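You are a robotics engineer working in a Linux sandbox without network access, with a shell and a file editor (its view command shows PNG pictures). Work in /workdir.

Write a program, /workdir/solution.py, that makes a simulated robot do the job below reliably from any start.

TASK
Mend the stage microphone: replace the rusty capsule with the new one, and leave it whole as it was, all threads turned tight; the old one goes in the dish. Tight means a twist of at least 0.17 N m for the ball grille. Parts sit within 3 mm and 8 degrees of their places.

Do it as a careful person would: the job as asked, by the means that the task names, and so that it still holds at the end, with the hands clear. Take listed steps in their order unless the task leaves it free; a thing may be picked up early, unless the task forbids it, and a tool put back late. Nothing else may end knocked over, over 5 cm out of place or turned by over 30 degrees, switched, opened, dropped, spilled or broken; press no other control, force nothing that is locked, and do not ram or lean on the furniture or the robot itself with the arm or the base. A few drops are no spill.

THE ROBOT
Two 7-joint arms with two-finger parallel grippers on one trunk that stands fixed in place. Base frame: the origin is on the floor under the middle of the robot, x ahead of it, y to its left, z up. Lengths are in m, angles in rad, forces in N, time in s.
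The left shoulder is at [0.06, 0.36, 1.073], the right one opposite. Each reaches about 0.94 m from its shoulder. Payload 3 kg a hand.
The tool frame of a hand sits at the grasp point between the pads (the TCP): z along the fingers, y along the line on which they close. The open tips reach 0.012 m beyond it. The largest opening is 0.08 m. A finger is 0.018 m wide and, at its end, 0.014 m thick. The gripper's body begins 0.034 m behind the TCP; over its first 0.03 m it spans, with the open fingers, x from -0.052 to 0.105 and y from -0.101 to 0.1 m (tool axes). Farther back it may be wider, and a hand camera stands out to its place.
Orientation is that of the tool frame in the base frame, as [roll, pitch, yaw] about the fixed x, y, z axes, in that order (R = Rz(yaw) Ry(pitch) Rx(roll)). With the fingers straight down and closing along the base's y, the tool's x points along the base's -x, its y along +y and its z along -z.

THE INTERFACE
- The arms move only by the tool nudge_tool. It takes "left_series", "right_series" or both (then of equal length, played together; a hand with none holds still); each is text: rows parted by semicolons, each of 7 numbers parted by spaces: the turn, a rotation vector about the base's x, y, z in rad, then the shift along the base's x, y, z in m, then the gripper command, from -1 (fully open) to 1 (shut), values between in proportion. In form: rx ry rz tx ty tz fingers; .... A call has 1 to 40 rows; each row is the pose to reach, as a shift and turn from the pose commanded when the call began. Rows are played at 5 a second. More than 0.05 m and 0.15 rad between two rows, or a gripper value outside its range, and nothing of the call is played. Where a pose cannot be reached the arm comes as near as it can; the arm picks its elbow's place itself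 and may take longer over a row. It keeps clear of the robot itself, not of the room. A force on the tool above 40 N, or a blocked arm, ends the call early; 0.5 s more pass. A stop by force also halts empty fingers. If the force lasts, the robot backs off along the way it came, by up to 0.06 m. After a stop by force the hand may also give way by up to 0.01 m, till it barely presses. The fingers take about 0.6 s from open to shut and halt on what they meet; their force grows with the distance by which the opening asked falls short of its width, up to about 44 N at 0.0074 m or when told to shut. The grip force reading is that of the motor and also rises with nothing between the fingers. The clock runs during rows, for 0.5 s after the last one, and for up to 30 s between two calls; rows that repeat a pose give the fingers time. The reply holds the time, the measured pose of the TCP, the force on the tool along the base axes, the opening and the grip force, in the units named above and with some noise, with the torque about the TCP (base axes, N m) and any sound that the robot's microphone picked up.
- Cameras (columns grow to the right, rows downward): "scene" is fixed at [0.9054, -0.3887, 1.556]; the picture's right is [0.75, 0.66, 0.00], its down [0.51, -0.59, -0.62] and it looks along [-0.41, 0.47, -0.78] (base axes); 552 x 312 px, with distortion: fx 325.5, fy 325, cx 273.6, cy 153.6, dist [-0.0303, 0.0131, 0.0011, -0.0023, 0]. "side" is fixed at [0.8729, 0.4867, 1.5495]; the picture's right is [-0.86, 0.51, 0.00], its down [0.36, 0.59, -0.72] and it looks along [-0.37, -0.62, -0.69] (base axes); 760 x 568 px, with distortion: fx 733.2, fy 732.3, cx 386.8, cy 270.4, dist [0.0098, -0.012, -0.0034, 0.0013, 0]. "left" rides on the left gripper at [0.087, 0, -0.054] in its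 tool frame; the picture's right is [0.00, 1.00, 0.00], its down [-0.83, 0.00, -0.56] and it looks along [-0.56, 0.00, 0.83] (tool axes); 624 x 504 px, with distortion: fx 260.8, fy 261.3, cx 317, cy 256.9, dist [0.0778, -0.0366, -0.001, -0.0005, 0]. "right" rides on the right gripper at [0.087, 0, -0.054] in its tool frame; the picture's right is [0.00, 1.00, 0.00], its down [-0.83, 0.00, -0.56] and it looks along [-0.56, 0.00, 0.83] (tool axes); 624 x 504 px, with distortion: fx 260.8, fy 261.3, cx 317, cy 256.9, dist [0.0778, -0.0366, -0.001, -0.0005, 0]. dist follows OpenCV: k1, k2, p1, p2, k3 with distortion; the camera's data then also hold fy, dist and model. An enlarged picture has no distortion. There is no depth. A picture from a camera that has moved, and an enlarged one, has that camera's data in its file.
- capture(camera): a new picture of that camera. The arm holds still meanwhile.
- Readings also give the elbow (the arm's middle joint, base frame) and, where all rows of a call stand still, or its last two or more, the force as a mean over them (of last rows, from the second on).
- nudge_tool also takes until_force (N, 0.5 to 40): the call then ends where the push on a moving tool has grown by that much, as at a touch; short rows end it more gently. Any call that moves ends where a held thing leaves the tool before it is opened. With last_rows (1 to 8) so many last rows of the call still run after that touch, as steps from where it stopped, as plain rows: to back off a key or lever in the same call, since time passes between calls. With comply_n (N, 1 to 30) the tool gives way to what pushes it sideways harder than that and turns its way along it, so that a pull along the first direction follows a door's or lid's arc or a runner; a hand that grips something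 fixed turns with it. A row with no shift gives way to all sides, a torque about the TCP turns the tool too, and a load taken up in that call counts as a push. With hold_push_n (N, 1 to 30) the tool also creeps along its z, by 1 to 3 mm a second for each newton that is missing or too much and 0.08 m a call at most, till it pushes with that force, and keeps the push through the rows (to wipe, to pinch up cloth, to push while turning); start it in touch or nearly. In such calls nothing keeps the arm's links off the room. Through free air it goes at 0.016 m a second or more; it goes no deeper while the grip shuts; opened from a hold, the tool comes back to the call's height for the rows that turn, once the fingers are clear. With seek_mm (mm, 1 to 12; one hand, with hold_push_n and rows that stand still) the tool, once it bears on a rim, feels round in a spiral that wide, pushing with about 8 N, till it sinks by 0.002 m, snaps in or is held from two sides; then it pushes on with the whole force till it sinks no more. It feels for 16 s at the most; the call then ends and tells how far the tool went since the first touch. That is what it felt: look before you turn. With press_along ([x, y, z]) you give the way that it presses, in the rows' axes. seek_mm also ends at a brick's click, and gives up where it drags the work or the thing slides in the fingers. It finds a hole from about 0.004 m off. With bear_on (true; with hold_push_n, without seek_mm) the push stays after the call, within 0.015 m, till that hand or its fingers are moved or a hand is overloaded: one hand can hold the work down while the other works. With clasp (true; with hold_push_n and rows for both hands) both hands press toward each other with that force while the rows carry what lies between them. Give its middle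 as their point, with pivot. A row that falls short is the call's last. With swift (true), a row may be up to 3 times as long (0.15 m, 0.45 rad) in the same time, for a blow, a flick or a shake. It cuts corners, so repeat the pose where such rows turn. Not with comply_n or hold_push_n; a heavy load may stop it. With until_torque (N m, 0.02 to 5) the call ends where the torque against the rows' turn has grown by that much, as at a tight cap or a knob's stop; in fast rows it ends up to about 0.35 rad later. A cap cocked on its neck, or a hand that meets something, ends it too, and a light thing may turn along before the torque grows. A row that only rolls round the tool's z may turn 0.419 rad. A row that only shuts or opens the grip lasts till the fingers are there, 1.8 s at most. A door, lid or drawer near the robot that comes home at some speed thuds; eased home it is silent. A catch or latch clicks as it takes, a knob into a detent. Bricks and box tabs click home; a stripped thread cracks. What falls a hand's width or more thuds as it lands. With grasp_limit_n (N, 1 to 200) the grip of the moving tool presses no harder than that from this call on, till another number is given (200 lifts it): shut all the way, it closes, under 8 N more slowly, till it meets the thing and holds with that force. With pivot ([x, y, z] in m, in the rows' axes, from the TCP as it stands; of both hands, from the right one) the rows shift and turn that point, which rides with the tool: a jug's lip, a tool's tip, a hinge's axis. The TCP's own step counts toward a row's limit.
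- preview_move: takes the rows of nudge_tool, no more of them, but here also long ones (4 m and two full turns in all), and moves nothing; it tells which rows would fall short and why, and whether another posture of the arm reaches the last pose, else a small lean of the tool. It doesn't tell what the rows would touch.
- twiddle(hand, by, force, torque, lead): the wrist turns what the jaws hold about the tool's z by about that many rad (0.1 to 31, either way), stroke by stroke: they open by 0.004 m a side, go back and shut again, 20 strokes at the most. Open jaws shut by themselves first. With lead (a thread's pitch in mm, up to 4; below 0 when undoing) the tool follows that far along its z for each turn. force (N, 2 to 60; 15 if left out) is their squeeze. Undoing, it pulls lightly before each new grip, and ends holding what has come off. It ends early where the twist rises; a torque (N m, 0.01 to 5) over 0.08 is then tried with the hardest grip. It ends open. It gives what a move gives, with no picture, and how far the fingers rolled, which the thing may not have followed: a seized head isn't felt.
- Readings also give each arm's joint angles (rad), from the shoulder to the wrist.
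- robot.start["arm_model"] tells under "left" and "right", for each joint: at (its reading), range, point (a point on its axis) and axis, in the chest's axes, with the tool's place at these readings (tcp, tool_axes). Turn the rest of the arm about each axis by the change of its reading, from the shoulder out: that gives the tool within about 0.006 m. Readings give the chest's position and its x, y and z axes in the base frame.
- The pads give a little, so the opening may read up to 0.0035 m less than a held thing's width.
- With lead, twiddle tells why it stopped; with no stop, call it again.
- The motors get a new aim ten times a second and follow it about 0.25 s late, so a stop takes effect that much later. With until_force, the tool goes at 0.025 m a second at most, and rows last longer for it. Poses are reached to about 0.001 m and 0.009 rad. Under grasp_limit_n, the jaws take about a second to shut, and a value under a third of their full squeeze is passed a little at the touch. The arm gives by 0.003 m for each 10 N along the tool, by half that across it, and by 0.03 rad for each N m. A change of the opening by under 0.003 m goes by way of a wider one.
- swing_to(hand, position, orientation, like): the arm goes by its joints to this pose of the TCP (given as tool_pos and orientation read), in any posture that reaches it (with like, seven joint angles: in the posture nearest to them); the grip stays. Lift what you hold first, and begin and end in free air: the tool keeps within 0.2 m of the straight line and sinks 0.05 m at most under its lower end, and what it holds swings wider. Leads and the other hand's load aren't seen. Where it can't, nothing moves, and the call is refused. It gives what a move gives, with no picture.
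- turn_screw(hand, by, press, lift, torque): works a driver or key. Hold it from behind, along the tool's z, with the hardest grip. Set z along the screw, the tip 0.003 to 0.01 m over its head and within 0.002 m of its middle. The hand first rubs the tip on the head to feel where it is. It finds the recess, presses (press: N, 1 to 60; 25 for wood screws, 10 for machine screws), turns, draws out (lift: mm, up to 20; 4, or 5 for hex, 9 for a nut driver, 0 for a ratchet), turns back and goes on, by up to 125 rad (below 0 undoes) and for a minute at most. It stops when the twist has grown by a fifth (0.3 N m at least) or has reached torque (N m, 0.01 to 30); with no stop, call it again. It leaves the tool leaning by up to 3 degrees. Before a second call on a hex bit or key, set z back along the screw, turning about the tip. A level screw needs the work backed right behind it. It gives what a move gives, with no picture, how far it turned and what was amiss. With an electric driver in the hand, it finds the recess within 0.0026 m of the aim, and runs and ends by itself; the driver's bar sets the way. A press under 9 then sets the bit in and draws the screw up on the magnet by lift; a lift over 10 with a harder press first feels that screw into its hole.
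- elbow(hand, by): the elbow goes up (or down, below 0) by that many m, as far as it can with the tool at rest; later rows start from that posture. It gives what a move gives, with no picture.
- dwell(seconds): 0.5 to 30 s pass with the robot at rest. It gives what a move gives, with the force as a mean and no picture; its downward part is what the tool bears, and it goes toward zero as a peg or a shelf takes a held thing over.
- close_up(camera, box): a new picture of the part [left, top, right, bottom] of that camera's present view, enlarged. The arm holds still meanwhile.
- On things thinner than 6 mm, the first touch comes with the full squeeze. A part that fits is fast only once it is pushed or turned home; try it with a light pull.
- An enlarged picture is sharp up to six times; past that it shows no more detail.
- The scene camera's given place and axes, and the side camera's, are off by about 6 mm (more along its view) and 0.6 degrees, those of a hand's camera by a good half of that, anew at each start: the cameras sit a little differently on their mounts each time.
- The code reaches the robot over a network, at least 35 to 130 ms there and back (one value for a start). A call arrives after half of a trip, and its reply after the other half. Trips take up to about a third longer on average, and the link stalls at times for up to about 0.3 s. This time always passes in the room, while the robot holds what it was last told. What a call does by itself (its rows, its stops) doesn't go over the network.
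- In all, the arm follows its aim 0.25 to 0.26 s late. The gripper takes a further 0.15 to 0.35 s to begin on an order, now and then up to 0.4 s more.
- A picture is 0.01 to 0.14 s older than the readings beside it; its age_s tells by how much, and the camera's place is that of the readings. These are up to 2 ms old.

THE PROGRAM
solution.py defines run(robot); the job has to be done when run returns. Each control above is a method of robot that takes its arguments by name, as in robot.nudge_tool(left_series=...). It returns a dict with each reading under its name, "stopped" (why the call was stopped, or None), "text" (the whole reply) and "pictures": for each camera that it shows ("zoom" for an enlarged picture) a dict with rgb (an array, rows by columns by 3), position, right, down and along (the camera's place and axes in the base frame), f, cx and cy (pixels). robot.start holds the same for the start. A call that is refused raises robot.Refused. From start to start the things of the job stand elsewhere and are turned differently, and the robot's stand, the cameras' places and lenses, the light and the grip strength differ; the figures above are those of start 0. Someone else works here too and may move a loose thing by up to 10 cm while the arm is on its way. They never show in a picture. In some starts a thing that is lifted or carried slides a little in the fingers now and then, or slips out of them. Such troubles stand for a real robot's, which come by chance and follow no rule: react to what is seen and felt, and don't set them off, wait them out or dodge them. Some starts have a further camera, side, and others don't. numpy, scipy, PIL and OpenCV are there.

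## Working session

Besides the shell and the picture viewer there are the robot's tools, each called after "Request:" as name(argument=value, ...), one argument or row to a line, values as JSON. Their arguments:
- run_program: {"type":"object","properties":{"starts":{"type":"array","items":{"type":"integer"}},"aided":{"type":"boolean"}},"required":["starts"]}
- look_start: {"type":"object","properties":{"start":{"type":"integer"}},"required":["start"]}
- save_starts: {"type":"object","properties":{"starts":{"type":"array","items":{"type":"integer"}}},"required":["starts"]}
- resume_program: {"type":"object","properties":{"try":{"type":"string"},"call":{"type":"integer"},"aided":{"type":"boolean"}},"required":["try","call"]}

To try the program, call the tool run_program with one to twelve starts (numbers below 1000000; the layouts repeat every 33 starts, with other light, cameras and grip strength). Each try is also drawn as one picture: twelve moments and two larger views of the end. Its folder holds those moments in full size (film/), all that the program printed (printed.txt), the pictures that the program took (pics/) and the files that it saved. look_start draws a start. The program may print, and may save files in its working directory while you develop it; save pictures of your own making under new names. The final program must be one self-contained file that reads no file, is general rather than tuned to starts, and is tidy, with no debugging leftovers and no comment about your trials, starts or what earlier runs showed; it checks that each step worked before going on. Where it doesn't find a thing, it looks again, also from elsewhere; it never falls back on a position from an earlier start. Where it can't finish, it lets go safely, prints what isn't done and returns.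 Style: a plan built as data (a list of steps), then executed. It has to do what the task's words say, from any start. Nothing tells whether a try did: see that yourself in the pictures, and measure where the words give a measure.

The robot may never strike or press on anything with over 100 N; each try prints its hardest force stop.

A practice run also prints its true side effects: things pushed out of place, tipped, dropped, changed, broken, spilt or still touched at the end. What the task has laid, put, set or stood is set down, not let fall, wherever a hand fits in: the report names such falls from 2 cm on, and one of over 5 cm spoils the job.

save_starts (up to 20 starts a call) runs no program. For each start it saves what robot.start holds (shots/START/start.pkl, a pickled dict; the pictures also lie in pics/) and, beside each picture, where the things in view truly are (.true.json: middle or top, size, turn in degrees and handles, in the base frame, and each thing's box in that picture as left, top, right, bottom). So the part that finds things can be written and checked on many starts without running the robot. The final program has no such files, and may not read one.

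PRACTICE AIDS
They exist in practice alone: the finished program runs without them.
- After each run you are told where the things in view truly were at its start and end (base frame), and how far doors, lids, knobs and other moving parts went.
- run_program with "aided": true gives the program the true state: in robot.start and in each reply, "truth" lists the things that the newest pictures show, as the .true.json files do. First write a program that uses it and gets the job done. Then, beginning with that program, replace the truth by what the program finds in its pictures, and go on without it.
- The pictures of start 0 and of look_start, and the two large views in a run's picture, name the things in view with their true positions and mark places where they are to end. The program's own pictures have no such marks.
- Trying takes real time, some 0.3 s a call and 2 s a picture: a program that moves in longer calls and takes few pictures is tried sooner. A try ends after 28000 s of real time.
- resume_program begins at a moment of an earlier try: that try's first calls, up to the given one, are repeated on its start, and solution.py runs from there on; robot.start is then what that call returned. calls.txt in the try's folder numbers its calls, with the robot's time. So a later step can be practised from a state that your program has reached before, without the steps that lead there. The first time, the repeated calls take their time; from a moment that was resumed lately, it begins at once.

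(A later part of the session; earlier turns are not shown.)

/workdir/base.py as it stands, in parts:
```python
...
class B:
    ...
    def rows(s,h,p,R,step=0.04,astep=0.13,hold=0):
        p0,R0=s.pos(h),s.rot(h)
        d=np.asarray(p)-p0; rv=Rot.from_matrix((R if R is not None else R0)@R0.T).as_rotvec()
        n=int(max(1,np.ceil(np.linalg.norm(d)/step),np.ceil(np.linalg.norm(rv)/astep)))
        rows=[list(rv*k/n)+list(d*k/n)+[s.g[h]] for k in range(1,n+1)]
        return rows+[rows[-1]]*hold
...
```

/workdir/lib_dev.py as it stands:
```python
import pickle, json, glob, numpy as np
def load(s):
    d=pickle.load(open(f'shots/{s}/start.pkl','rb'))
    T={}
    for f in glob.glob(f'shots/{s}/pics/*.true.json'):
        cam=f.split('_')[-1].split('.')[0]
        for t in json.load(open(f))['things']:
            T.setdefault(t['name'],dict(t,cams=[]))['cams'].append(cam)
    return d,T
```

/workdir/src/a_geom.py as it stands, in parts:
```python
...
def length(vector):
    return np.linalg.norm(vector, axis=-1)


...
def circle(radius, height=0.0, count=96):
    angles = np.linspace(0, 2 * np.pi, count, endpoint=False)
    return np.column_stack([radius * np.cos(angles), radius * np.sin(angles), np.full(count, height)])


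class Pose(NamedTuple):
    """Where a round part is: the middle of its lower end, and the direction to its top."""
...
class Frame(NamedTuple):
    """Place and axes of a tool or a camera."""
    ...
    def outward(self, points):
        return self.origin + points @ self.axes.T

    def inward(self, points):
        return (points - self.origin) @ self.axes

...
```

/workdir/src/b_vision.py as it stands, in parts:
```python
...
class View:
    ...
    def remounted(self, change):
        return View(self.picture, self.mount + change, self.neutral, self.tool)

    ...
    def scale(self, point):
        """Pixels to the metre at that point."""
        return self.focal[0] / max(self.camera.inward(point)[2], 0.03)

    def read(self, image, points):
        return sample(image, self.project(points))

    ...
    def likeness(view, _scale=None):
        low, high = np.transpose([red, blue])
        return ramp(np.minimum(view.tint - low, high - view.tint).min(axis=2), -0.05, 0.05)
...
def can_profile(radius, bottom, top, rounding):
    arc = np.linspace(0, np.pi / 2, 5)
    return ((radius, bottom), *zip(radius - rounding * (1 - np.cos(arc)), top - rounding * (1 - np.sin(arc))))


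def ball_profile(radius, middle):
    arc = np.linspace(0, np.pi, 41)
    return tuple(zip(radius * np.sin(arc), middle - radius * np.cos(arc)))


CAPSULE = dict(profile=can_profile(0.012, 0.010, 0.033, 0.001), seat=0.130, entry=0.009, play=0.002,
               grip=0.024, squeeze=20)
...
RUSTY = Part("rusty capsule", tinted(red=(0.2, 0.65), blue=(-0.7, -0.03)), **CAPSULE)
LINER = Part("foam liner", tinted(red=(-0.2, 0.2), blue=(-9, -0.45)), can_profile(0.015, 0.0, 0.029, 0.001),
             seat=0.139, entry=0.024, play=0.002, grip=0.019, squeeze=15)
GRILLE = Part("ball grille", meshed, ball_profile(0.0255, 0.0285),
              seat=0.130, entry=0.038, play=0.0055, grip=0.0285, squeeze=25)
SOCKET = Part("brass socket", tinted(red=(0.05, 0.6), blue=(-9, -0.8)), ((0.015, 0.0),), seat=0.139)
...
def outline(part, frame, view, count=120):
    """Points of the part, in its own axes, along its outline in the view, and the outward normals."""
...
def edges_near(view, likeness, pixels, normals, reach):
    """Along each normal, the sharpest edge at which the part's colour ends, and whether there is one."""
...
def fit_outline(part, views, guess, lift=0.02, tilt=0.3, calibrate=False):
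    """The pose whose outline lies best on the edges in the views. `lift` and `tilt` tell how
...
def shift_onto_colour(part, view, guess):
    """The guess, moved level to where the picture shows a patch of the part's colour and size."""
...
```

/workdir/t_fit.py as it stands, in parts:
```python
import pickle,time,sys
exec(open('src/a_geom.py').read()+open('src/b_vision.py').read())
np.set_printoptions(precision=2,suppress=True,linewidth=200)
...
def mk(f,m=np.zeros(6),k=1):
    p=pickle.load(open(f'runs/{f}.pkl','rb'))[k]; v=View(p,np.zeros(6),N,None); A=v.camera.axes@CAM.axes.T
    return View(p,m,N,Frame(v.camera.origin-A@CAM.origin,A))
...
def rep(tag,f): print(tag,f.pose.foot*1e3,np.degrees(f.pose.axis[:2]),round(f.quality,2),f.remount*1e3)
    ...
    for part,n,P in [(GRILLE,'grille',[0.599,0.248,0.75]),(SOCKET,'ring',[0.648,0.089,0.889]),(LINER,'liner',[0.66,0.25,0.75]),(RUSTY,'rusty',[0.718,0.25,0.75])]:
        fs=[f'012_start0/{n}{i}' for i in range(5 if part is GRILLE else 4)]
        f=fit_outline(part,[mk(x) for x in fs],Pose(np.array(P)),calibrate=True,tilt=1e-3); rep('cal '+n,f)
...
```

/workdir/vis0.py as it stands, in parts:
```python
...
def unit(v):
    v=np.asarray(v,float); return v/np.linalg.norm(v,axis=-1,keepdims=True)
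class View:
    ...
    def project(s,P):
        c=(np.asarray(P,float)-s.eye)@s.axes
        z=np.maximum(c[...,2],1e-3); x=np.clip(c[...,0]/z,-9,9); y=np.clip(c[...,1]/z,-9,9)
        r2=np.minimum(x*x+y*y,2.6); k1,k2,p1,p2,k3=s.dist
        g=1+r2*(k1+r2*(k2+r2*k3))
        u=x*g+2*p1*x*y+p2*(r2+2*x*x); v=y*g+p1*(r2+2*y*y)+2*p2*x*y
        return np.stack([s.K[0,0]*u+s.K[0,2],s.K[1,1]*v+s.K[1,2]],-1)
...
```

View /workdir/v/a.png

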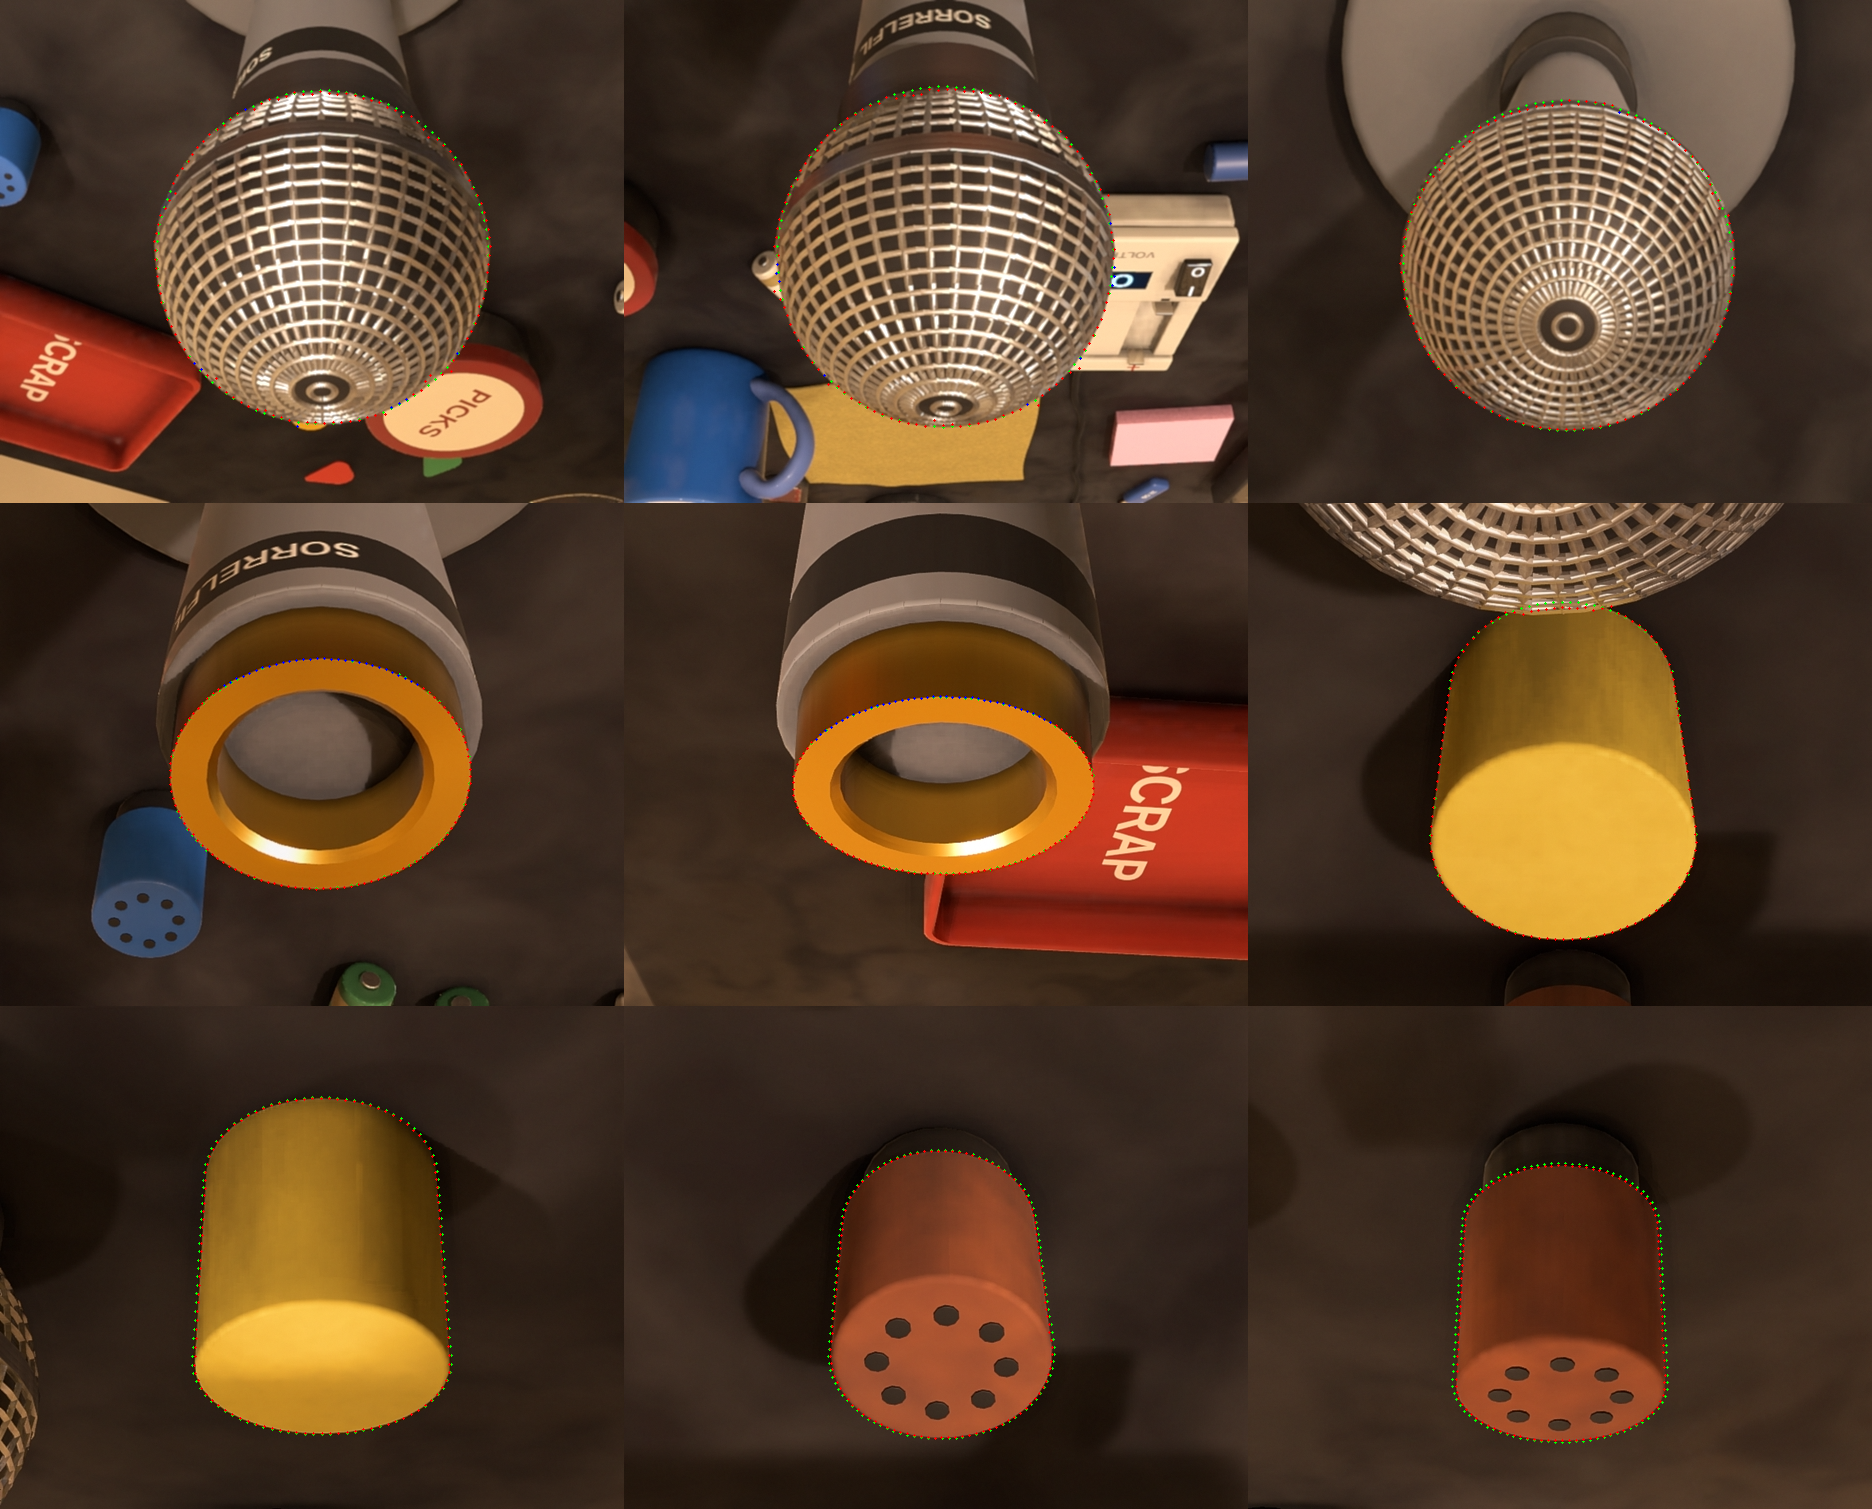

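View /workdir/start0/pics/000_side.png

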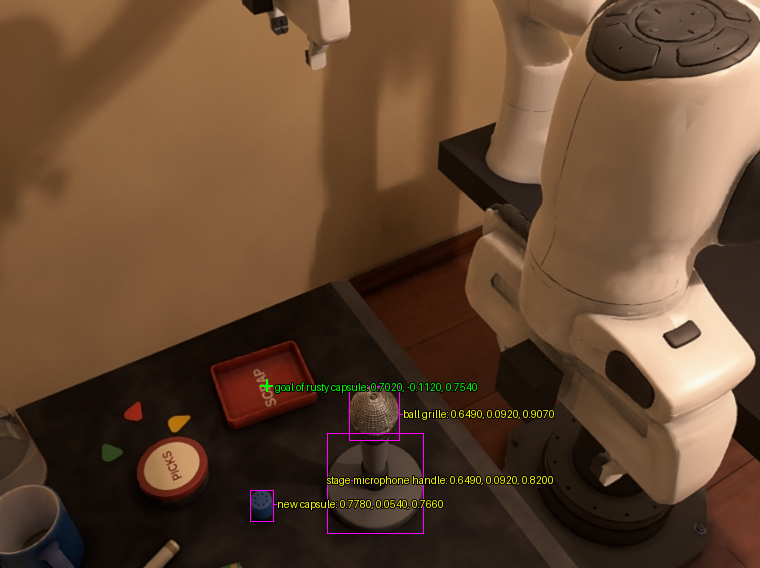

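View /workdir/start0/pics/000_left.png

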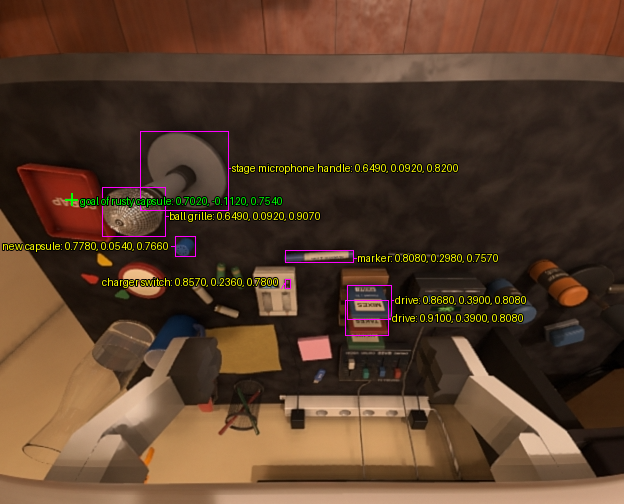

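```bash
cd /workdir; cat vis0.py | head -40; cat e9.py; cat > t_dim.py <<'EOF'
import t_fit as F, numpy as np, pickle, cv2, glob
from t_fit import *
def feats(v,c,res=0.001,half=0.3):
    g=np.arange(-half,half,res); X,Y=np.meshgrid(c[0]+g,c[1]+g,indexing='ij')
    uv=v.project(np.stack([X,Y,np.full_like(X,0.76)],-1)).astype(np.float32)
    im=cv2.remap(cv2.cvtColor(v.picture['rgb'],cv2.COLOR_RGB2GRAY),uv[...,0],uv[...,1],cv2.INTER_CUBIC)
    k,d=cv2.SIFT_create(contrastThreshold=0.01).detectAndCompute(im,None)
    p=np.array([q.pt for q in k]); P=np.column_stack([c[0]-half+p[:,1]*res,c[1]-half+p[:,0]*res,np.full(len(p),0.76)])
    return P,d
def sift(fs,c):
    V=[mk(f,k=0) for f in fs]; Fe=[feats(v,c) for v in V]; rows=[]
    for a in range(len(V)):
        for b in range(a):
            if length(V[a].camera.origin-V[b].camera.origin)<0.02: continue
            ms=[m for m,n in cv2.BFMatcher().knnMatch(Fe[a][1],Fe[b][1],k=2) if m.distance<0.7*n.distance and np.linalg.norm(Fe[a][0][m.queryIdx]-Fe[b][0][m.trainIdx])<0.03]
            for m in ms: rows.append((a,b,unit(V[a].camera.inward(Fe[a][0][m.queryIdx])),unit(V[b].camera.inward(Fe[b][0][m.trainIdx]))))
    ia,ib,da,db=[np.array([r[k] for r in rows]) for k in range(4)]
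    def res(m):
        W=[v.remounted(m) for v in V]; E=np.array([w.camera.origin for w in W]);A=np.array([w.camera.axes for w in W])
        ra=np.einsum('nij,nj->ni',A[ia],da);rb=np.einsum('nij,nj->ni',A[ib],db);t=E[ia]-E[ib]
        e=np.einsum('ni,ni->n',np.cross(ra,rb),t)/np.sqrt((np.cross(ra,t)**2).sum(1)+(np.cross(rb,t)**2).sum(1))/0.0008
        return np.r_[np.sign(e)*np.sqrt(np.log1p(e*e)),m[:3]/0.003,m[3:]/0.006]
    r=least_squares(res,np.zeros(6),x_scale=0.001)
    print(len(rows),r.x*1e3,'med',np.median(abs(r.fun)),'sd',np.sqrt(np.diag(np.linalg.inv(r.jac.T@r.jac)))*1e3)
    return r.x
if __name__=='__main__':
    m3=sift([f'007_start3/z{i}' for i in range(7)],(0.8,0.22))
    fs=[f[5:-4] for f in sorted(glob.glob('runs/*_start0/*.pkl'))]; print(fs)
    m0=sift([f for f in fs if f.startswith('012')],(0.75,0.15))
    m0=sift(fs,(0.75,0.15))
    np.save('v/mounts.npy',[m0,m3])
EOF
python t_dim.py
```

```text
import numpy as np, cv2, pickle
from scipy.spatial.transform import Rotation as Rot
from scipy.optimize import least_squares
from scipy import ndimage as ndi
UP=np.array([0,0,1.])
def unit(v):
    v=np.asarray(v,float); return v/np.linalg.norm(v,axis=-1,keepdims=True)
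class View:
    def __init__(s,pic,mount=np.zeros(6)):
        s.pic=pic; s.rgb=pic['rgb']
        A=Rot.from_matrix(np.column_stack([pic['right'],pic['down'],pic['along']])).as_matrix()
        s.eye=np.array(pic['position'])+A@mount[:3]; s.axes=A@Rot.from_rotvec(mount[3:]).as_matrix()
        s.K=np.array([[pic['f'],0,pic['cx']],[0,pic.get('fy',pic['f']),pic['cy']],[0,0,1.]])
        s.dist=np.array(pic.get('dist',np.zeros(5)),float)
    def project(s,P):
        c=(np.asarray(P,float)-s.eye)@s.axes
        z=np.maximum(c[...,2],1e-3); x=np.clip(c[...,0]/z,-9,9); y=np.clip(c[...,1]/z,-9,9)
        r2=np.minimum(x*x+y*y,2.6); k1,k2,p1,p2,k3=s.dist
        g=1+r2*(k1+r2*(k2+r2*k3))
        u=x*g+2*p1*x*y+p2*(r2+2*x*x); v=y*g+p1*(r2+2*y*y)+2*p2*x*y
        return np.stack([s.K[0,0]*u+s.K[0,2],s.K[1,1]*v+s.K[1,2]],-1)
    def rays(s,uv):
        n=cv2.undistortPoints(np.asarray(uv,float).reshape(-1,1,2),s.K,s.dist).reshape(-1,2)
        return unit(np.column_stack([n,np.ones(len(n))]))@s.axes.T
def run(robot):
    b=B(robot); h='left'; b.g[h]=1
    q=np.array([0.72,0.25,0.97]); b.move(h,q,DOWN); b.move(h,[q[0],q[1],0.785],DOWN,hold=1)
    b.move(h,[q[0],q[1],0.765],DOWN,step=0.001,until_force=2); b.grip(h,-1); b.move(h,q+[0,0,0.02],DOWN)
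    def Ro(yaw,lean): return Rz(yaw)@Rot.from_rotvec([0,-lean,0]).as_matrix()@DOWN
    for name,P,half in [('ring',[0.648,0.089,0.887],0.025),('liner',[0.66,0.25,0.765],0.03),('rusty',[0.719,0.25,0.766],0.03),('grille',[0.599,0.248,0.777],0.04)]:
        for i,(yaw,lean,up) in enumerate([(0,0,0.05),(1.2,0,0.06),(-1.6,0.5,0.07),(-2.8,0,0.12)]):
            if name!='ring' and i==0: b.move(h,[P[0],P[1]+0.0,0.97],DOWN)
            if name!='ring' and i==1: yaw=-0.8
            b.move(h,np.array(P)+[0,0,up],Ro(yaw,lean),hold=2)
            zoom(b,h,P,half,'%s%d'%(name,i))
        b.move(h,b.pos(h),Ro(-1.0,0))
    b.move(h,[0.53,0.25,0.99],DOWN); b.move(h,[0.53,0.25,0.80],Ro(0,0.55),hold=2); zoom(b,h,[0.599,0.248,0.777],0.04,'grille4')
    b.move(h,[0.55,0.25,1.1],DOWN)
    b.move('right',[0.55,-0.15,1.25],Rz(np.pi/2)@Rot.from_rotvec([0,-0.9,0]).as_matrix()@DOWN,hold=2)
    for i,yaw in enumerate([0,np.pi/2,-np.pi/2]):
        b.move(h,[0.55,0.25,1.1],Ro(0,0)); b.move(h,[0.55,0.25,1.1],Ro(yaw,0),hold=2); b.show(h)
        zoom(b,'right',[0.55,0.25,1.2],0.16,'hand%d'%i)
1031 [-1.39 -0.4  -2.23 -1.17  2.91 -0.88] med 0.739152200087036 sd [0.18 0.17 0.23 0.34 0.47 0.25]
['003_start0/z1', '003_start0/z2', '003_start0/z3', '003_start0/z4', '005_start0/z1', '005_start0/z2', '006_start0/z0', '006_start0/z1', '006_start0/z2', '006_start0/z3', '006_start0/z5', '006_start0/z6', '008_start0/z1', '012_start0/grille0', '012_start0/grille1', '012_start0/grille2', '012_start0/grille3', '012_start0/grille4', '012_start0/hand0', '012_start0/hand1', '012_start0/hand2', '012_start0/liner0', '012_start0/liner1', '012_start0/liner2', '012_start0/liner3', '012_start0/ring0', '012_start0/ring1', '012_start0/ring2', '012_start0/ring3', '012_start0/rusty0', '012_start0/rusty1', '012_start0/rusty2', '012_start0/rusty3']
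994 [-0.83 -5.11  3.2   5.22  2.41 -1.05] med 1.0682548791671367 sd [0.07 0.11 0.12 0.28 0.25 0.23]
6011 [-2.39 -0.43  1.27  0.43  3.29  2.24] med 1.3064218218069052 sd [0.06 0.05 0.08 0.2  0.14 0.08]
```

```bash
cd /workdir; cat > t_dim2.py <<'EOF'
from t_dim import *
fs=[f[5:-4] for f in sorted(glob.glob('runs/012_start0/*.pkl')) if 'hand' not in f]
m0=sift(fs,(0.75,0.15)); sift(fs[::2],(0.75,0.15)); sift(fs[1::2],(0.75,0.15)); sift([f for f in fs if 'ring' in f],(0.75,0.15))
m=np.load('v/mounts.npy'); m[0]=m0; np.save('v/mounts.npy',m)
for f in fs:
    w,z=pickle.load(open(f'runs/{f}.pkl','rb')); print(f,(np.array(w['position'])-z['position'])*1e3,w.get('age_s'),z.get('age_s'), z['position'], z['right'])
EOF
python t_dim2.py
```

```text
751 [-0.77 -0.49 -2.81  7.86  2.1   1.33] med 1.0204583702024654 sd [0.06 0.25 0.3  0.31 0.23 0.24]
150 [-0.9  -1.29 -1.63  8.31  1.57  1.32] med 1.2465304963803585 sd [0.22 0.63 0.7  0.82 0.87 0.46]
139 [-0.72 -0.59 -2.57  8.6   1.79  2.01] med 0.8694906788390163 sd [0.09 0.62 0.69 0.91 0.56 0.68]
113 [-0.79  0.37 -2.04  6.25  0.11  4.42] med 0.5488121719240459 sd [0.25 0.38 0.56 0.81 0.96 1.22]
012_start0/grille0 [0. 0. 0.] 0.025 0.042 [0.51 0.25 0.88] [ 0.  1. -0.]
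012_start0/grille1 [0. 0. 0.] 0.015 0.032 [0.54 0.31 0.89] [ 0.72  0.7  -0.  ]
012_start0/grille2 [0.1 0.  0. ] 0.039 0.022 [0.6  0.35 0.85] [ 1.   -0.03 -0.  ]
012_start0/grille3 [ 0.  -0.1  0. ] 0.03 0.037 [0.68 0.28 0.95] [ 0.33 -0.94  0.01]
012_start0/grille4 [0. 0. 0.] 0.029 0.046 [0.43 0.25 0.8 ] [-0.    1.    0.01]
012_start0/liner0 [ 0.   0.  -0.1] 0.039 0.022 [0.57 0.25 0.87] [0.01 1.   0.  ]
012_start0/liner1 [0. 0. 0.] 0.018 0.035 [0.6  0.31 0.88] [0.71 0.7  0.  ]
012_start0/liner2 [ 0.1  0.1 -0.1] 0.042 0.025 [0.66 0.35 0.84] [ 1.   -0.03  0.  ]
012_start0/liner3 [0. 0. 0.] 0.033 0.017 [0.74 0.28 0.94] [ 0.33 -0.94  0.  ]
012_start0/ring0 [0. 0. 0.] 0.043 0.027 [0.56 0.09 0.99] [-0.  1.  0.]
012_start0/ring1 [ 0.  -0.1  0. ] 0.034 0.018 [0.62 0.01 1.  ] [-0.93  0.37 -0.  ]
012_start0/ring2 [0. 0. 0.] 0.032 0.015 [0.65 0.19 0.96] [ 1.   -0.03 -0.  ]
012_start0/ring3 [ 0.  -0.1  0. ] 0.036 0.02 [0.73 0.12 1.06] [ 0.33 -0.94  0.  ]
012_start0/rusty0 [ 0.   0.  -0.1] 0.025 0.042 [0.63 0.25 0.87] [-0.  1.  0.]
012_start0/rusty1 [0.  0.1 0. ] 0.048 0.032 [0.66 0.31 0.88] [0.72 0.7  0.  ]
012_start0/rusty2 [0.  0.1 0. ] 0.029 0.045 [0.72 0.35 0.84] [ 1.   -0.03  0.  ]
012_start0/rusty3 [0. 0. 0.] 0.043 0.027 [0.8  0.28 0.94] [ 0.33 -0.94  0.  ]
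```

```bash
cd /workdir; cat > t_dim3.py <<'EOF'
from t_fit import *
import dataclasses
m0=np.load('v/mounts.npy')[0]
data=[]
for part,n,P in [(SOCKET,'ring',[0.648,0.089,0.889]),(LINER,'liner',[0.66,0.25,0.75]),(RUSTY,'rusty',[0.718,0.25,0.75]),(GRILLE,'grille',[0.599,0.248,0.75])]:
    for i in range(5 if part is GRILLE else 4):
        v=mk(f'012_start0/{n}{i}',m0); g=fit_outline(part,[v],shift_onto_colour(part,v,Pose(np.array(P))),tilt=1e-3)
        fr=Frame(g.pose.foot,np.eye(3)); pts,nr=outline(part,fr,v); e,a,b=edges_near(v,part.likeness(v,v.scale(g.pose.foot)),v.project(fr.outward(pts)),nr,5)
        data.append((n,mk(f'012_start0/{n}{i}'),e[a],nr[a])); rep(n,g)
names='mx my mz rx ry rz swell ringx ringy ringz ringr linx liny linr lintop linround rusx rusy rusr rusbot rustop rusround gx gy gz gr'.split()
x0=np.array(list(m0*1e3)+[0,648,89,889,15,660,250,15,29,1,718,250,12,10,33,1,599,248,778.5,25.3])
def res(x,split=False):
    p=dict(zip(names,x*1e-3)); out=[]
    prof={'ring':([(p['ringr'],0)],[p['ringx'],p['ringy'],p['ringz']]),'liner':(can_profile(p['linr'],0,p['lintop'],p['linround']),[p['linx'],p['liny'],0.75]),
      'rusty':(can_profile(p['rusr'],p['rusbot'],p['rustop'],p['rusround']),[p['rusx'],p['rusy'],0.75]),'grille':(ball_profile(p['gr'],0),[p['gx'],p['gy'],p['gz']])}
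    for n,v,e,nr in data:
        pts=np.vstack([circle(r,h) for r,h in prof[n][0]])+prof[n][1]; px=v.remounted(x[:6]*1e-3).project(pts)
        r=(px@nr.T).max(0)-(e*nr).sum(1)+x[6]; out.append(r/(3 if n=='grille' else 0.5))
    return out if split else np.concatenate(out)
r=least_squares(res,x0,loss='cauchy'); sd=np.sqrt(np.diag(np.linalg.inv(r.jac.T@r.jac)))
print({k:(round(float(a),2),round(float(b),2)) for k,a,b in zip(names,r.x,sd)})
print([(d[0],round(float(np.median(abs(o))),2),round(float(np.median(o)),2)) for d,o in zip(data,res(r.x,True))])
m=np.load('v/mounts.npy'); np.save('v/mounts2.npy',[r.x[:6]*1e-3,m[1]])
EOF
python t_dim3.py
```

```text
ring [648.34  89.04 888.4 ] [ 0. -0.] 0.75 []
ring [647.75  89.27 887.94] [ 0. -0.] 0.78 []
ring [648.02  88.07 888.63] [0. 0.] 0.67 []
ring [647.54  88.37 887.91] [0. 0.] 0.97 []
liner [661.51 249.51 748.67] [ 0. -0.] 0.91 []
liner [661.24 248.62 748.71] [ 0. -0.] 1.0 []
liner [660.29 247.97 749.54] [0. 0.] 1.0 []
liner [659.25 248.3  747.63] [-0.01  0.  ] 1.0 []
rusty [717.29 249.76 750.38] [0. 0.] 1.0 []
rusty [717.68 250.28 750.39] [ 0. -0.] 1.0 []
rusty [718.25 250.51 750.39] [-0.    0.01] 1.0 []
rusty [718.45 249.35 750.65] [-0.01  0.  ] 0.99 []
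grille [597.74 247.83 751.21] [ 0. -0.] 0.8 []
grille [598.31 248.87 751.45] [-0.  0.] 0.91 []
grille [599.84 249.09 750.89] [-0.  0.] 0.88 []
grille [600.87 247.85 752.5 ] [-0.  0.] 0.74 []
grille [596.24 247.84 749.76] [ 0. -0.] 0.49 []
{'mx': (-0.55, 0.04), 'my': (-0.9, 0.06), 'mz': (-3.71, 0.05), 'rx': (5.51, 0.29), 'ry': (-1.12, 0.26), 'rz': (5.64, 0.45), 'swell': (0.94, 0.25), 'ringx': (647.95, 0.01), 'ringy': (88.78, 0.01), 'ringz': (888.85, 0.03), 'ringr': (14.92, 0.03), 'linx': (660.25, 0.01), 'liny': (249.18, 0.01), 'linr': (14.7, 0.03), 'lintop': (29.03, 0.07), 'linround': (0.85, 0.11), 'rusx': (718.05, 0.01), 'rusy': (249.53, 0.01), 'rusr': (11.94, 0.03), 'rusbot': (9.07, 0.03), 'rustop': (32.48, 0.07), 'rusround': (0.52, 0.11), 'gx': (599.39, 0.05), 'gy': (247.52, 0.04), 'gz': (777.98, 0.06), 'gr': (25.94, 0.05)}
[('ring', 0.65, -0.35), ('ring', 4.3, 0.61), ('ring', 0.36, 0.06), ('ring', 0.7, 0.24), ('liner', 0.57, -0.29), ('liner', 0.29, -0.03), ('liner', 0.4, 0.14), ('liner', 2.53, 0.85), ('rusty', 0.47, -0.17), ('rusty', 0.6, -0.45), ('rusty', 0.54, 0.08), ('rusty', 1.91, 1.16), ('grille', 0.28, -0.06), ('grille', 0.32, -0.12), ('grille', 0.41, 0.04), ('grille', 0.26, 0.14), ('grille', 0.64, 0.08)]
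```

```bash
cd /workdir; python - <<'EOF'
import re
s=open('src/b_vision.py').read()
s=s.replace("can_profile(0.012, 0.010, 0.033, 0.001)","can_profile(0.012, 0.009, 0.0326, 0.0006)")
s=s.replace("can_profile(0.015, 0.0, 0.029, 0.001)","can_profile(0.0148, 0.0, 0.0291, 0.001)")
s=s.replace("ball_profile(0.0255, 0.0285)","ball_profile(0.026, 0.028)").replace("grip=0.0285","grip=0.028")
open('src/b_vision.py','w').write(s)
EOF
python t_fit.py | grep -v axis
```

```text
cal [773.59 222.83 881.06] [-0. -0.] 0.68 [-1.26  1.4  -2.18  7.16  1.63 -4.18]
1.4922711849212646
007_start3/z0 [773.44 222.9  881.  ] [-0. -0.] 0.62 []
007_start3/z1 [773.55 222.64 881.14] [-0.  0.] 0.65 []
007_start3/z2 [773.62 222.85 881.15] [-0. -0.] 0.78 []
007_start3/z3 [773.69 222.72 881.14] [-0.  0.] 0.75 []
007_start3/z4 [773.39 222.92 880.95] [0. 0.] 0.7 []
007_start3/z5 [773.27 222.91 881.24] [0. 0.] 0.7 []
007_start3/z6 [773.78 222.86 880.75] [-0. -0.] 0.76 []
cal grille [599.26 247.44 750.47] [-0.  0.] 0.78 [-1.78 -0.37 -3.46  6.22  6.34  1.51]
012_start0/grille0 [599.27 247.41 750.49] [0. 0.] 0.82 []
012_start0/grille1 [599.17 247.45 750.5 ] [-0.  0.] 0.91 []
012_start0/grille2 [599.33 247.51 750.53] [-0.  0.] 0.88 []
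012_start0/grille3 [599.25 247.45 750.49] [-0. -0.] 0.77 []
012_start0/grille4 [599.43 247.5  750.47] [0. 0.] 0.52 []
0.16093802452087402
cal ring [647.91  88.54 888.87] [-0.02  0.01] 0.79 [-1.17 -0.85 -3.07  5.53  2.75 10.88]
012_start0/ring0 [648.2   88.6  889.23] [-0.   -0.01] 0.75 []
012_start0/ring1 [648.08  89.01 888.75] [ 0.   -0.01] 0.78 []
012_start0/ring2 [647.56  88.53 889.24] [-0.    0.01] 0.67 []
012_start0/ring3 [647.48  88.54 888.73] [0. 0.] 0.97 []
0.05129218101501465
cal liner [660.18 249.15 750.19] [0.01 0.01] 0.98 [-0.27 -0.94 -3.34  4.55 -3.57  6.24]
012_start0/liner0 [660.62 249.14 750.33] [-0.43 -0.25] 0.9 []
012_start0/liner1 [660.44 248.91 750.31] [-0.24  0.  ] 1.0 []
012_start0/liner2 [659.87 248.91 750.43] [-0.09  0.19] 1.0 []
012_start0/liner3 [660.   248.68 750.17] [0.2  0.36] 1.0 []
0.04995894432067871
cal rusty [718.07 249.63 750.42] [0.01 0.02] 1.0 [-0.43  0.07 -3.91 10.46 -1.65  1.2 ]
012_start0/rusty0 [718.56 249.38 750.44] [-1.11 -0.15] 1.0 []
012_start0/rusty1 [718.3  249.17 750.48] [-1.01  0.72] 1.0 []
012_start0/rusty2 [717.79 249.11 750.3 ] [-0.19  0.11] 1.0 []
012_start0/rusty3 [717.52 249.07 750.09] [-0.07  0.42] 0.99 []
0.05160713195800781
```

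```bash
cd /workdir; grep -n "can_profile(0\|ball_profile(0" src/b_vision.py; cat e7.py; cat e8.py; cut -c1-200 runs/010_start3/printed.txt | head -70
```

```text
130:CAPSULE = dict(profile=can_profile(0.012, 0.009, 0.0326, 0.0006), seat=0.130, entry=0.009, play=0.002,
134:LINER = Part("foam liner", tinted(red=(-0.2, 0.2), blue=(-9, -0.45)), can_profile(0.0148, 0.0, 0.0291, 0.001),
136:GRILLE = Part("ball grille", meshed, ball_profile(0.026, 0.028),
import time
def run(robot):
    b=B(robot); h='left'; b.g[h]=1
    m=np.array([0.648,0.089,0.9085]); t0=time.time()
    def roll(a,step=0.4,hold=0,**kw):
        n=int(np.ceil(abs(a)/step)); z=b.rot(h)[:,2]
        rows=[list(z*a*k/n)+[0,0,0,b.g[h]] for k in range(1,n+1)]
        rep=b.call('nudge_tool',left_series=b.txt(rows+[rows[-1]]*hold),**kw)
        extra(rep); brief(b,h,'roll %.1f'%(time.time()-t0),m); tr(b)
    roll(3.5,hold_push_n=4)
    for i in range(4):
        b.grip(h,-1); 
        roll(-4.5)
        b.grip(h,1,grasp_limit_n=25)
        roll(4.5,step=0.3 if i<2 else 0.15,hold_push_n=8,until_torque=0.12)
        if b.last['stopped']: break
    b.grip(h,1,grasp_limit_n=200)
    for i in range(12):
        roll(0.04,step=0.02,hold=6,hold_push_n=18,bear_on=True)
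import time
def run(robot):
    b=B(robot); h='left'
    m=np.array([0.7735,0.2228,0.9085]); t0=time.time()
    def line(tag):
        r=b.last;H=b.T['stage microphone handle'];G=b.T['ball grille']
        print(tag,r['t'],np.round((b.pos(h)-m)*1e3,1),'yaw %.1f'%np.degrees(r[h+'_orientation'][2]),r[h+'_force'],r[h+'_wrist_torque'],r[h+'_width'],r[h+'_grasp_force'],H['centre'][:2],H['yaw'],G['yaw'],(r['stopped'] or '')[:60],[l for l in r['text'].split('\n') if not l.startswith(('t:','left','right','chest','stopped'))])
    def roll(a,step=0.4,hold=0,**kw):
        n=int(np.ceil(abs(a)/step)); z=b.rot(h)[:,2]
        rows=[list(z*a*k/n)+[0,0,0,b.g[h]] for k in range(1,n+1)]
        rep=b.call('nudge_tool',left_series=b.txt(rows+[rows[-1]]*hold),**kw); line('roll')
    b.move(h,m+[0,0,0.1],DOWN,hold=2); b.move(h,m,DOWN,step=0.02,hold=1); settle(b,h,m,DOWN)
    b.grip(h,1,grasp_limit_n=200); line('grip')
    b.move(h,b.pos(h)-[0,0,0.0045],None,step=0.001,hold=5); line('press'); print(b.last['text'])
    for i in range(8): roll(-0.05,step=0.025,hold=4)
    for i in range(24): roll(0.05,step=0.025,hold=4)
    b.call('dwell',seconds=2); line('dwell'); print(b.last['text'])
grip 11.9 [-0.1  0.2  0. ] yaw -179.9 [-0.3, -0.5, 0.1] [0.02, 0.01, 0.02] 0.0502 34.3 [0.773, 0.223] -57.0 -57.0  []
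press 14.4 [ 0.   0.2 -0.1] yaw -179.7 [-3.3, 1.8, 7.0] [0.06, 0.01, 0.09] 0.0502 33.7 [0.773, 0.223] -57.0 -57.0  []
t: 14.4
left_tool_pos: [0.7735, 0.223, 0.9084]
left_orientation: [3.14, 0.002, -3.136]
left_force: [-3.3, 1.8, 7.0]
left_mean force: [-3.27, 2.24, 6.62]
left_wrist_torque: [0.06, 0.01, 0.09]
left_width: 0.0502
left_grasp_force: 33.7
left_joint angles: [0.096, 0.73, 0.124, 1.421, -0.101, 0.997, 0.248]
left_elbow: [0.3293, 0.3228, 1.2539]
right_tool_pos: [0.5938, -0.1303, 1.1729]
right_orientation: [3.141, 0.0, 3.141]
right_force: [0.0, 0.9, -0.4]
right_mean force: [0.01, 0.06, -0.06]
right_wrist_torque: [0.0, -0.01, 0.0]
right_width: 0.0802
right_grasp_force: 0.0
right_joint angles: [0.332, 0.058, 0.077, 1.735, -0.005, 1.349, 0.41]
right_elbow: [0.1524, -0.321, 1.3835]
left joints allow a turn about the tool's z of: [4.189, -2.094]
chest position: [-0.0001, 0.0001, 1.0728]
chest axes: [[1.0, 0.0, 0.0003], [0.0, 1.0, 0.0], [-0.0003, 0.0, 1.0]]
roll 16.2 [ 0.3  0.3 -0.8] yaw -177.6 [1.8, 2.0, 6.3] [0.02, 0.0, -0.16] 0.0498 32.3 [0.773, 0.223] -57.0 -57.0  []
roll 18.0 [ 0.4  0.4 -1. ] yaw -175.1 [0.4, 2.1, 5.4] [0.0, 0.01, -0.24] 0.0498 32.0 [0.773, 0.223] -57.0 -55.0  []
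roll 19.7 [ 0.4  0.4 -1.1] yaw -172.3 [-0.6, 1.6, 6.0] [0.02, -0.02, -0.27] 0.0498 31.7 [0.773, 0.223] -57.0 -52.0  []
roll 21.5 [ 0.4  0.5 -1.2] yaw -169.2 [0.7, 2.4, 6.9] [0.01, 0.04, -0.26] 0.0498 31.8 [0.773, 0.223] -57.0 -49.0  []
roll 23.2 [ 0.4  0.5 -1.2] yaw -166.1 [-2.8, 2.3, 6.3] [0.02, 0.01, -0.26] 0.0498 32.0 [0.773, 0.223] -57.0 -46.0  []
roll 25.0 [ 0.4  0.6 -1.3] yaw -163.6 [-1.4, 1.7, 4.5] [0.01, 0.06, -0.23] 0.0497 31.7 [0.773, 0.223] -57.0 -44.0  []
roll 26.7 [ 0.3  0.6 -1.3] yaw -160.5 [0.8, 1.9, 5.0] [-0.02, 0.07, -0.17] 0.0497 32.1 [0.773, 0.223] -57.0 -41.0  []
roll 28.5 [ 0.3  0.6 -1.3] yaw -157.5 [0.5, 0.7, 5.2] [0.02, 0.07, -0.15] 0.0497 32.3 [0.773, 0.223] -57.0 -38.0  []
roll 30.2 [ 0.3  0.5 -1.3] yaw -159.6 [0.7, 0.8, 5.2] [0.0, 0.07, 0.16] 0.0497 31.9 [0.773, 0.223] -57.0 -40.0  []
roll 32.0 [ 0.3  0.5 -1.4] yaw -162.6 [0.6, 1.4, 6.6] [-0.03, 0.03, 0.21] 0.0497 31.8 [0.773, 0.223] -57.0 -43.0  []
roll 33.8 [ 0.4  0.4 -1.5] yaw -165.4 [-3.0, 1.0, 6.3] [-0.03, 0.03, 0.26] 0.0497 31.2 [0.773, 0.223] -57.0 -46.0  []
roll 35.5 [ 0.4  0.4 -1.5] yaw -168.0 [-3.0, 1.4, 7.0] [0.02, 0.0, 0.26] 0.0497 32.2 [0.773, 0.223] -57.0 -48.0  []
roll 37.3 [ 0.4  0.3 -1.6] yaw -170.9 [-0.1, 0.9, 6.8] [0.07, 0.03, 0.27] 0.0497 32.3 [0.773, 0.223] -57.0 -51.0  []
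roll 39.0 [ 0.4  0.3 -1.6] yaw -173.5 [1.0, 1.2, 5.0] [0.03, 0.03, 0.26] 0.0497 32.3 [0.773, 0.223] -57.0 -53.0  []
roll 40.8 [ 0.4  0.2 -1.7] yaw -176.6 [1.3, 1.0, 4.1] [-0.01, 0.04, 0.3] 0.0497 31.7 [0.773, 0.223] -57.0 -56.0  []
roll 42.5 [ 0.6  0.  -2. ] yaw -179.4 [-2.3, 1.1, 5.3] [0.04, -0.03, 0.28] 0.0495 32.0 [0.773, 0.223] -58.0 -58.0  []
roll 44.3 [ 0.4 -0.3 -2.2] yaw 178.1 [-0.7, -0.5, 4.9] [-0.03, -0.03, 0.47] 0.0496 32.0 [0.773, 0.223] -60.0 -60.0  []
roll 46.1 [ 0.4 -0.3 -2.5] yaw 175.2 [1.2, -0.6, 4.0] [0.0, 0.0, 0.53] 0.0501 32.8 [0.773, 0.223] -62.0 -62.0  []
roll 47.8 [ 0.4  0.2 -2.8] yaw 172.0 [-1.1, -0.8, 3.6] [0.01, -0.01, 0.43] 0.0499 33.1 [0.773, 0.223] -64.0 -65.0  []
roll 49.6 [ 0.8  0.7 -2.9] yaw 169.1 [-1.2, 1.5, 4.0] [0.03, 0.05, 0.38] 0.0499 33.3 [0.773, 0.224] -67.0 -67.0  []
roll 51.3 [ 0.5  0.  -3. ] yaw 166.2 [-1.2, -0.6, 4.0] [0.02, 0.01, 0.46] 0.0504 34.2 [0.773, 0.223] -69.0 -69.0  []
roll 53.1 [ 0.9  0.3 -3.1] yaw 163.6 [-1.3, 0.4, 4.4] [0.02, -0.05, 0.53] 0.0504 34.1 [0.774, 0.223] -71.0 -71.0  []
roll 54.9 [ 0.9  0.1 -3.1] yaw 160.6 [-0.7, 1.3, 5.6] [0.09, -0.04, 0.46] 0.0505 34.5 [0.774, 0.223] -74.0 -74.0  []
roll 56.6 [ 0.3 -0.5 -3. ] yaw 157.9 [1.6, -0.7, 4.5] [-0.02, 0.01, 0.43] 0.0504 34.7 [0.773, 0.222] -76.0 -76.0  []
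roll 58.4 [ 0.4 -0.2 -3. ] yaw 154.9 [0.4, 0.0, 3.2] [-0.02, -0.01, 0.46] 0.0504 34.0 [0.773, 0.223] -79.0 -79.0  []
roll 60.1 [-0.5 -1.4 -3.2] yaw 151.6 [-0.6, -2.1, 3.0] [0.04, 0.01, 0.28] 0.0507 33.9 [0.772, 0.222] -82.0 -82.0  []
roll 61.9 [-0.3  0.2 -3. ] yaw 148.7 [-4.1, 0.5, 5.4] [0.09, -0.05, 0.28] 0.0507 34.5 [0.773, 0.223] -85.0 -85.0  []
roll 63.6 [-0.2  0.4 -3.1] yaw 146.1 [-0.3, -0.4, 3.3] [0.0, -0.02, 0.56] 0.0507 33.2 [0.773, 0.223] -87.0 -87.0  []
roll 65.4 [ 0.5  0.7 -3.2] yaw 143.4 [-3.2, 0.4, 5.3] [-0.02, 0.02, 0.36] 0.0505 33.8 [0.773, 0.224] -90.0 -90.0  []
roll 67.2 [ 0.6  0.4 -3.2] yaw 140.6 [1.6, -0.3, 3.9] [0.1, -0.17, 0.48] 0.0505 34.3 [0.774, 0.224] -92.0 -92.0  []
roll 68.9 [ 0.3 -0.1 -3.3] yaw 137.6 [3.2, 1.7, 2.4] [0.02, 0.04, 0.37] 0.0505 34.2 [0.773, 0.223] -95.0 -95.0  []
roll 70.7 [ 0.1 -0.5 -3.3] yaw 135.1 [-1.2, -0.6, 4.5] [0.0, -0.01, 0.48] 0.0505 33.9 [0.773, 0.223] -97.0 -97.0  []
dwell 73.2 [ 0.1 -0.5 -3.3] yaw 135.1 [-0.7, 0.5, 2.9] [-0.04, 0.0, 0.6] 0.0505 33.8 [0.773, 0.223] -97.0 -97.0  []
t: 73.2
left_tool_pos: [0.7736, 0.2223, 0.9052]
left_orientation: [3.135, -0.003, 2.358]
left_force: [-0.7, 0.5, 2.9]
left_mean force: [-0.33, 0.01, 3.75]
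left_wrist_torque: [-0.04, 0.0, 0.6]
left_width: 0.0505
left_grasp_force: 33.8
left_joint angles: [0.002, 0.747, 0.251, 1.417, -0.211, 1.002, -0.482]
left_elbow: [0.3333, 0.3385, 1.251]
right_tool_pos: [0.594, -0.1303, 1.1728]
right_orientation: [3.141, 0.0, 3.141]
right_force: [-1.0, 0.8, 0.4]
```

```bash
cd /workdir; python - <<'EOF'
from lib_dev import *
d,T=load(1)
print([k for k in d.keys()])
print(json.dumps(d['arm_model'],default=lambda x:x.tolist())[:2600])
print({k:v for k,v in T['new capsule'].items()})
print(T['scrap'] if 'scrap' in T else '', T.get('dish'))
for s in range(0,33,4):
    d,T=load(s); print(s,d['left_tool_pos'],d['right_tool_pos'],d['chest position'],d['chest axes'][0],list(d['pictures']))
EOF
```

```text
['stopped', 'text', 't', 'left_tool_pos', 'left_orientation', 'left_force', 'left_wrist_torque', 'left_width', 'left_grasp_force', 'left_joint angles', 'left_elbow', 'right_tool_pos', 'right_orientation', 'right_force', 'right_wrist_torque', 'right_width', 'right_grasp_force', 'right_joint angles', 'right_elbow', 'chest position', 'chest axes', 'pictures', 'arm_model']
{"left": {"at": [-0.05655, -0.17802, -0.01449, 2.25846, -0.00297, 1.06116, -0.06946], "range": [[-2.86234, 2.86234], [-1.72788, 1.72788], [-2.86234, 2.86234], [0.10472, 3.03687], [-2.86234, 2.86234], [-0.57596, 3.12414], [-3.64774, 2.07694]], "point": [[0.06, 0.36, 0.0], [0.06, 0.36, 0.0], [0.0042, 0.3568, 0.311], [0.0851, 0.3626, 0.3256], [0.4597, 0.3889, 0.2103], [0.4597, 0.3889, 0.2103], [0.5474, 0.395, 0.1033]], "axis": [[0.0, 0.0, -1.0], [-0.0566, 0.9984, 0.0], [0.1767, 0.01, -0.9842], [-0.0708, 0.9975, -0.0026], [-0.8708, -0.0605, 0.4879], [-0.0693, 0.9976, 0.0], [0.0, 0.0, 1.0]], "slides": [false, false, false, false, false, false, false], "tcp": [0.5474, 0.395, 0.0033],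 "tool_axes": [[-1.0, 0.0001, 0.0], [0.0001, 1.0, 0.0], [0.0, 0.0, -1.0]]}, "right": {"at": [0.3653, 0.00576, 0.09128, 1.79263, -0.0007, 1.34321, 0.45658], "range": [[-2.86234, 2.86234], [-1.72788, 1.72788], [-2.86234, 2.86234], [0.10472, 3.03687], [-2.86234, 2.86234], [-0.57596, 3.12414], [-3.64774, 2.07694]], "point": [[0.06, -0.36, 0.0], [0.06, -0.36, 0.0], [0.0617, -0.3594, 0.316], [0.1357, -0.323, 0.3155], [0.4882, -0.1499, 0.3093], [0.4882, -0.1499, 0.3093], [0.5672, -0.1111, 0.2023]], "axis": [[0.0, 0.0, 1.0], [-0.3573, 0.934, 0.0], [0.0053, 0.002, 1.0], [-0.4408, 0.8976, 0.0005], [0.8744, 0.4296, -0.2256], [-0.441, 0.8975, -0.0001], [0.0001, -0.0001, -1.0]], "slides": [false, false, false, false, false, false, false], "tcp": [0.5672, -0.1111, 0.1023], "tool_axes": [[-1.0, 0.0, -0.0001], [0.0, 1.0, -0.0001], [0.0001, -0.0001, -1.0]]}}
{'name': 'new capsule', 'centre': [0.786, 0.039, 0.766], 'size': [0.024, 0.024, 0.033], 'yaw': -22.0, 'tilt': 0, 'foot_top_z': [0.75, 0.783], 'box': [291, 387, 306, 411], 'cams': ['side', 'scene', 'right', 'left']}
{'name': 'scrap', 'top': [0.84, -0.095, 0.754], 'size': [0.094, 0.114], 'yaw': -90.0, 'cams': ['side', 'scene', 'right', 'left']} None
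0 [0.6131, 0.2952, 1.1271] [0.5604, -0.2278, 1.1686] [0.0, 0.0002, 1.0729] [1.0, -0.0002, 0.0] ['scene', 'right', 'left', 'side']
4 [0.5156, 0.2642, 1.106] [0.6022, -0.1849, 1.1457] [0.0001, 0.0, 1.0729] [1.0, -0.0002, 0.0] ['scene', 'right', 'left', 'side']
8 [0.4646, 0.4187, 1.0866] [0.6063, -0.0694, 1.1324] [0.0001, 0.0, 1.0729] [1.0, -0.0002, 0.0] ['scene', 'right', 'left', 'side']
12 [0.4661, 0.2748, 1.176] [0.6037, -0.1775, 1.0779] [-0.0001, 0.0001, 1.0731] [1.0, -0.0002, 0.0] ['scene', 'right', 'left', 'side']
16 [0.4485, 0.3647, 1.0961] [0.5848, -0.1111, 1.1615] [-0.0002, -0.0001, 1.0731] [1.0, -0.0002, 0.0] ['scene', 'right', 'left', 'side']
20 [0.4366, 0.4001, 1.1331] [0.4852, 0.0022, 1.1201] [-0.0, 0.0, 1.073] [1.0, 0.0, 0.0] ['scene', 'right', 'left', 'side']
24 [0.4068, 0.3862, 1.0878] [0.5577, -0.1093, 1.1787] [-0.0001, 0.0001, 1.073] [1.0, 0.0, 0.0] ['scene', 'right', 'left', 'side']
28 [0.4736, 0.2164, 1.0979] [0.6309, -0.1414, 1.0937] [-0.0, 0.0, 1.0729] [1.0, -0.0002, 0.0] ['scene', 'right', 'left', 'side']
32 [0.4136, 0.3184, 1.0963] [0.6244, -0.1271, 1.1484] [0.0001, -0.0001, 1.073] [1.0, 0.0, 0.0] ['scene', 'right', 'left', 'side']
```

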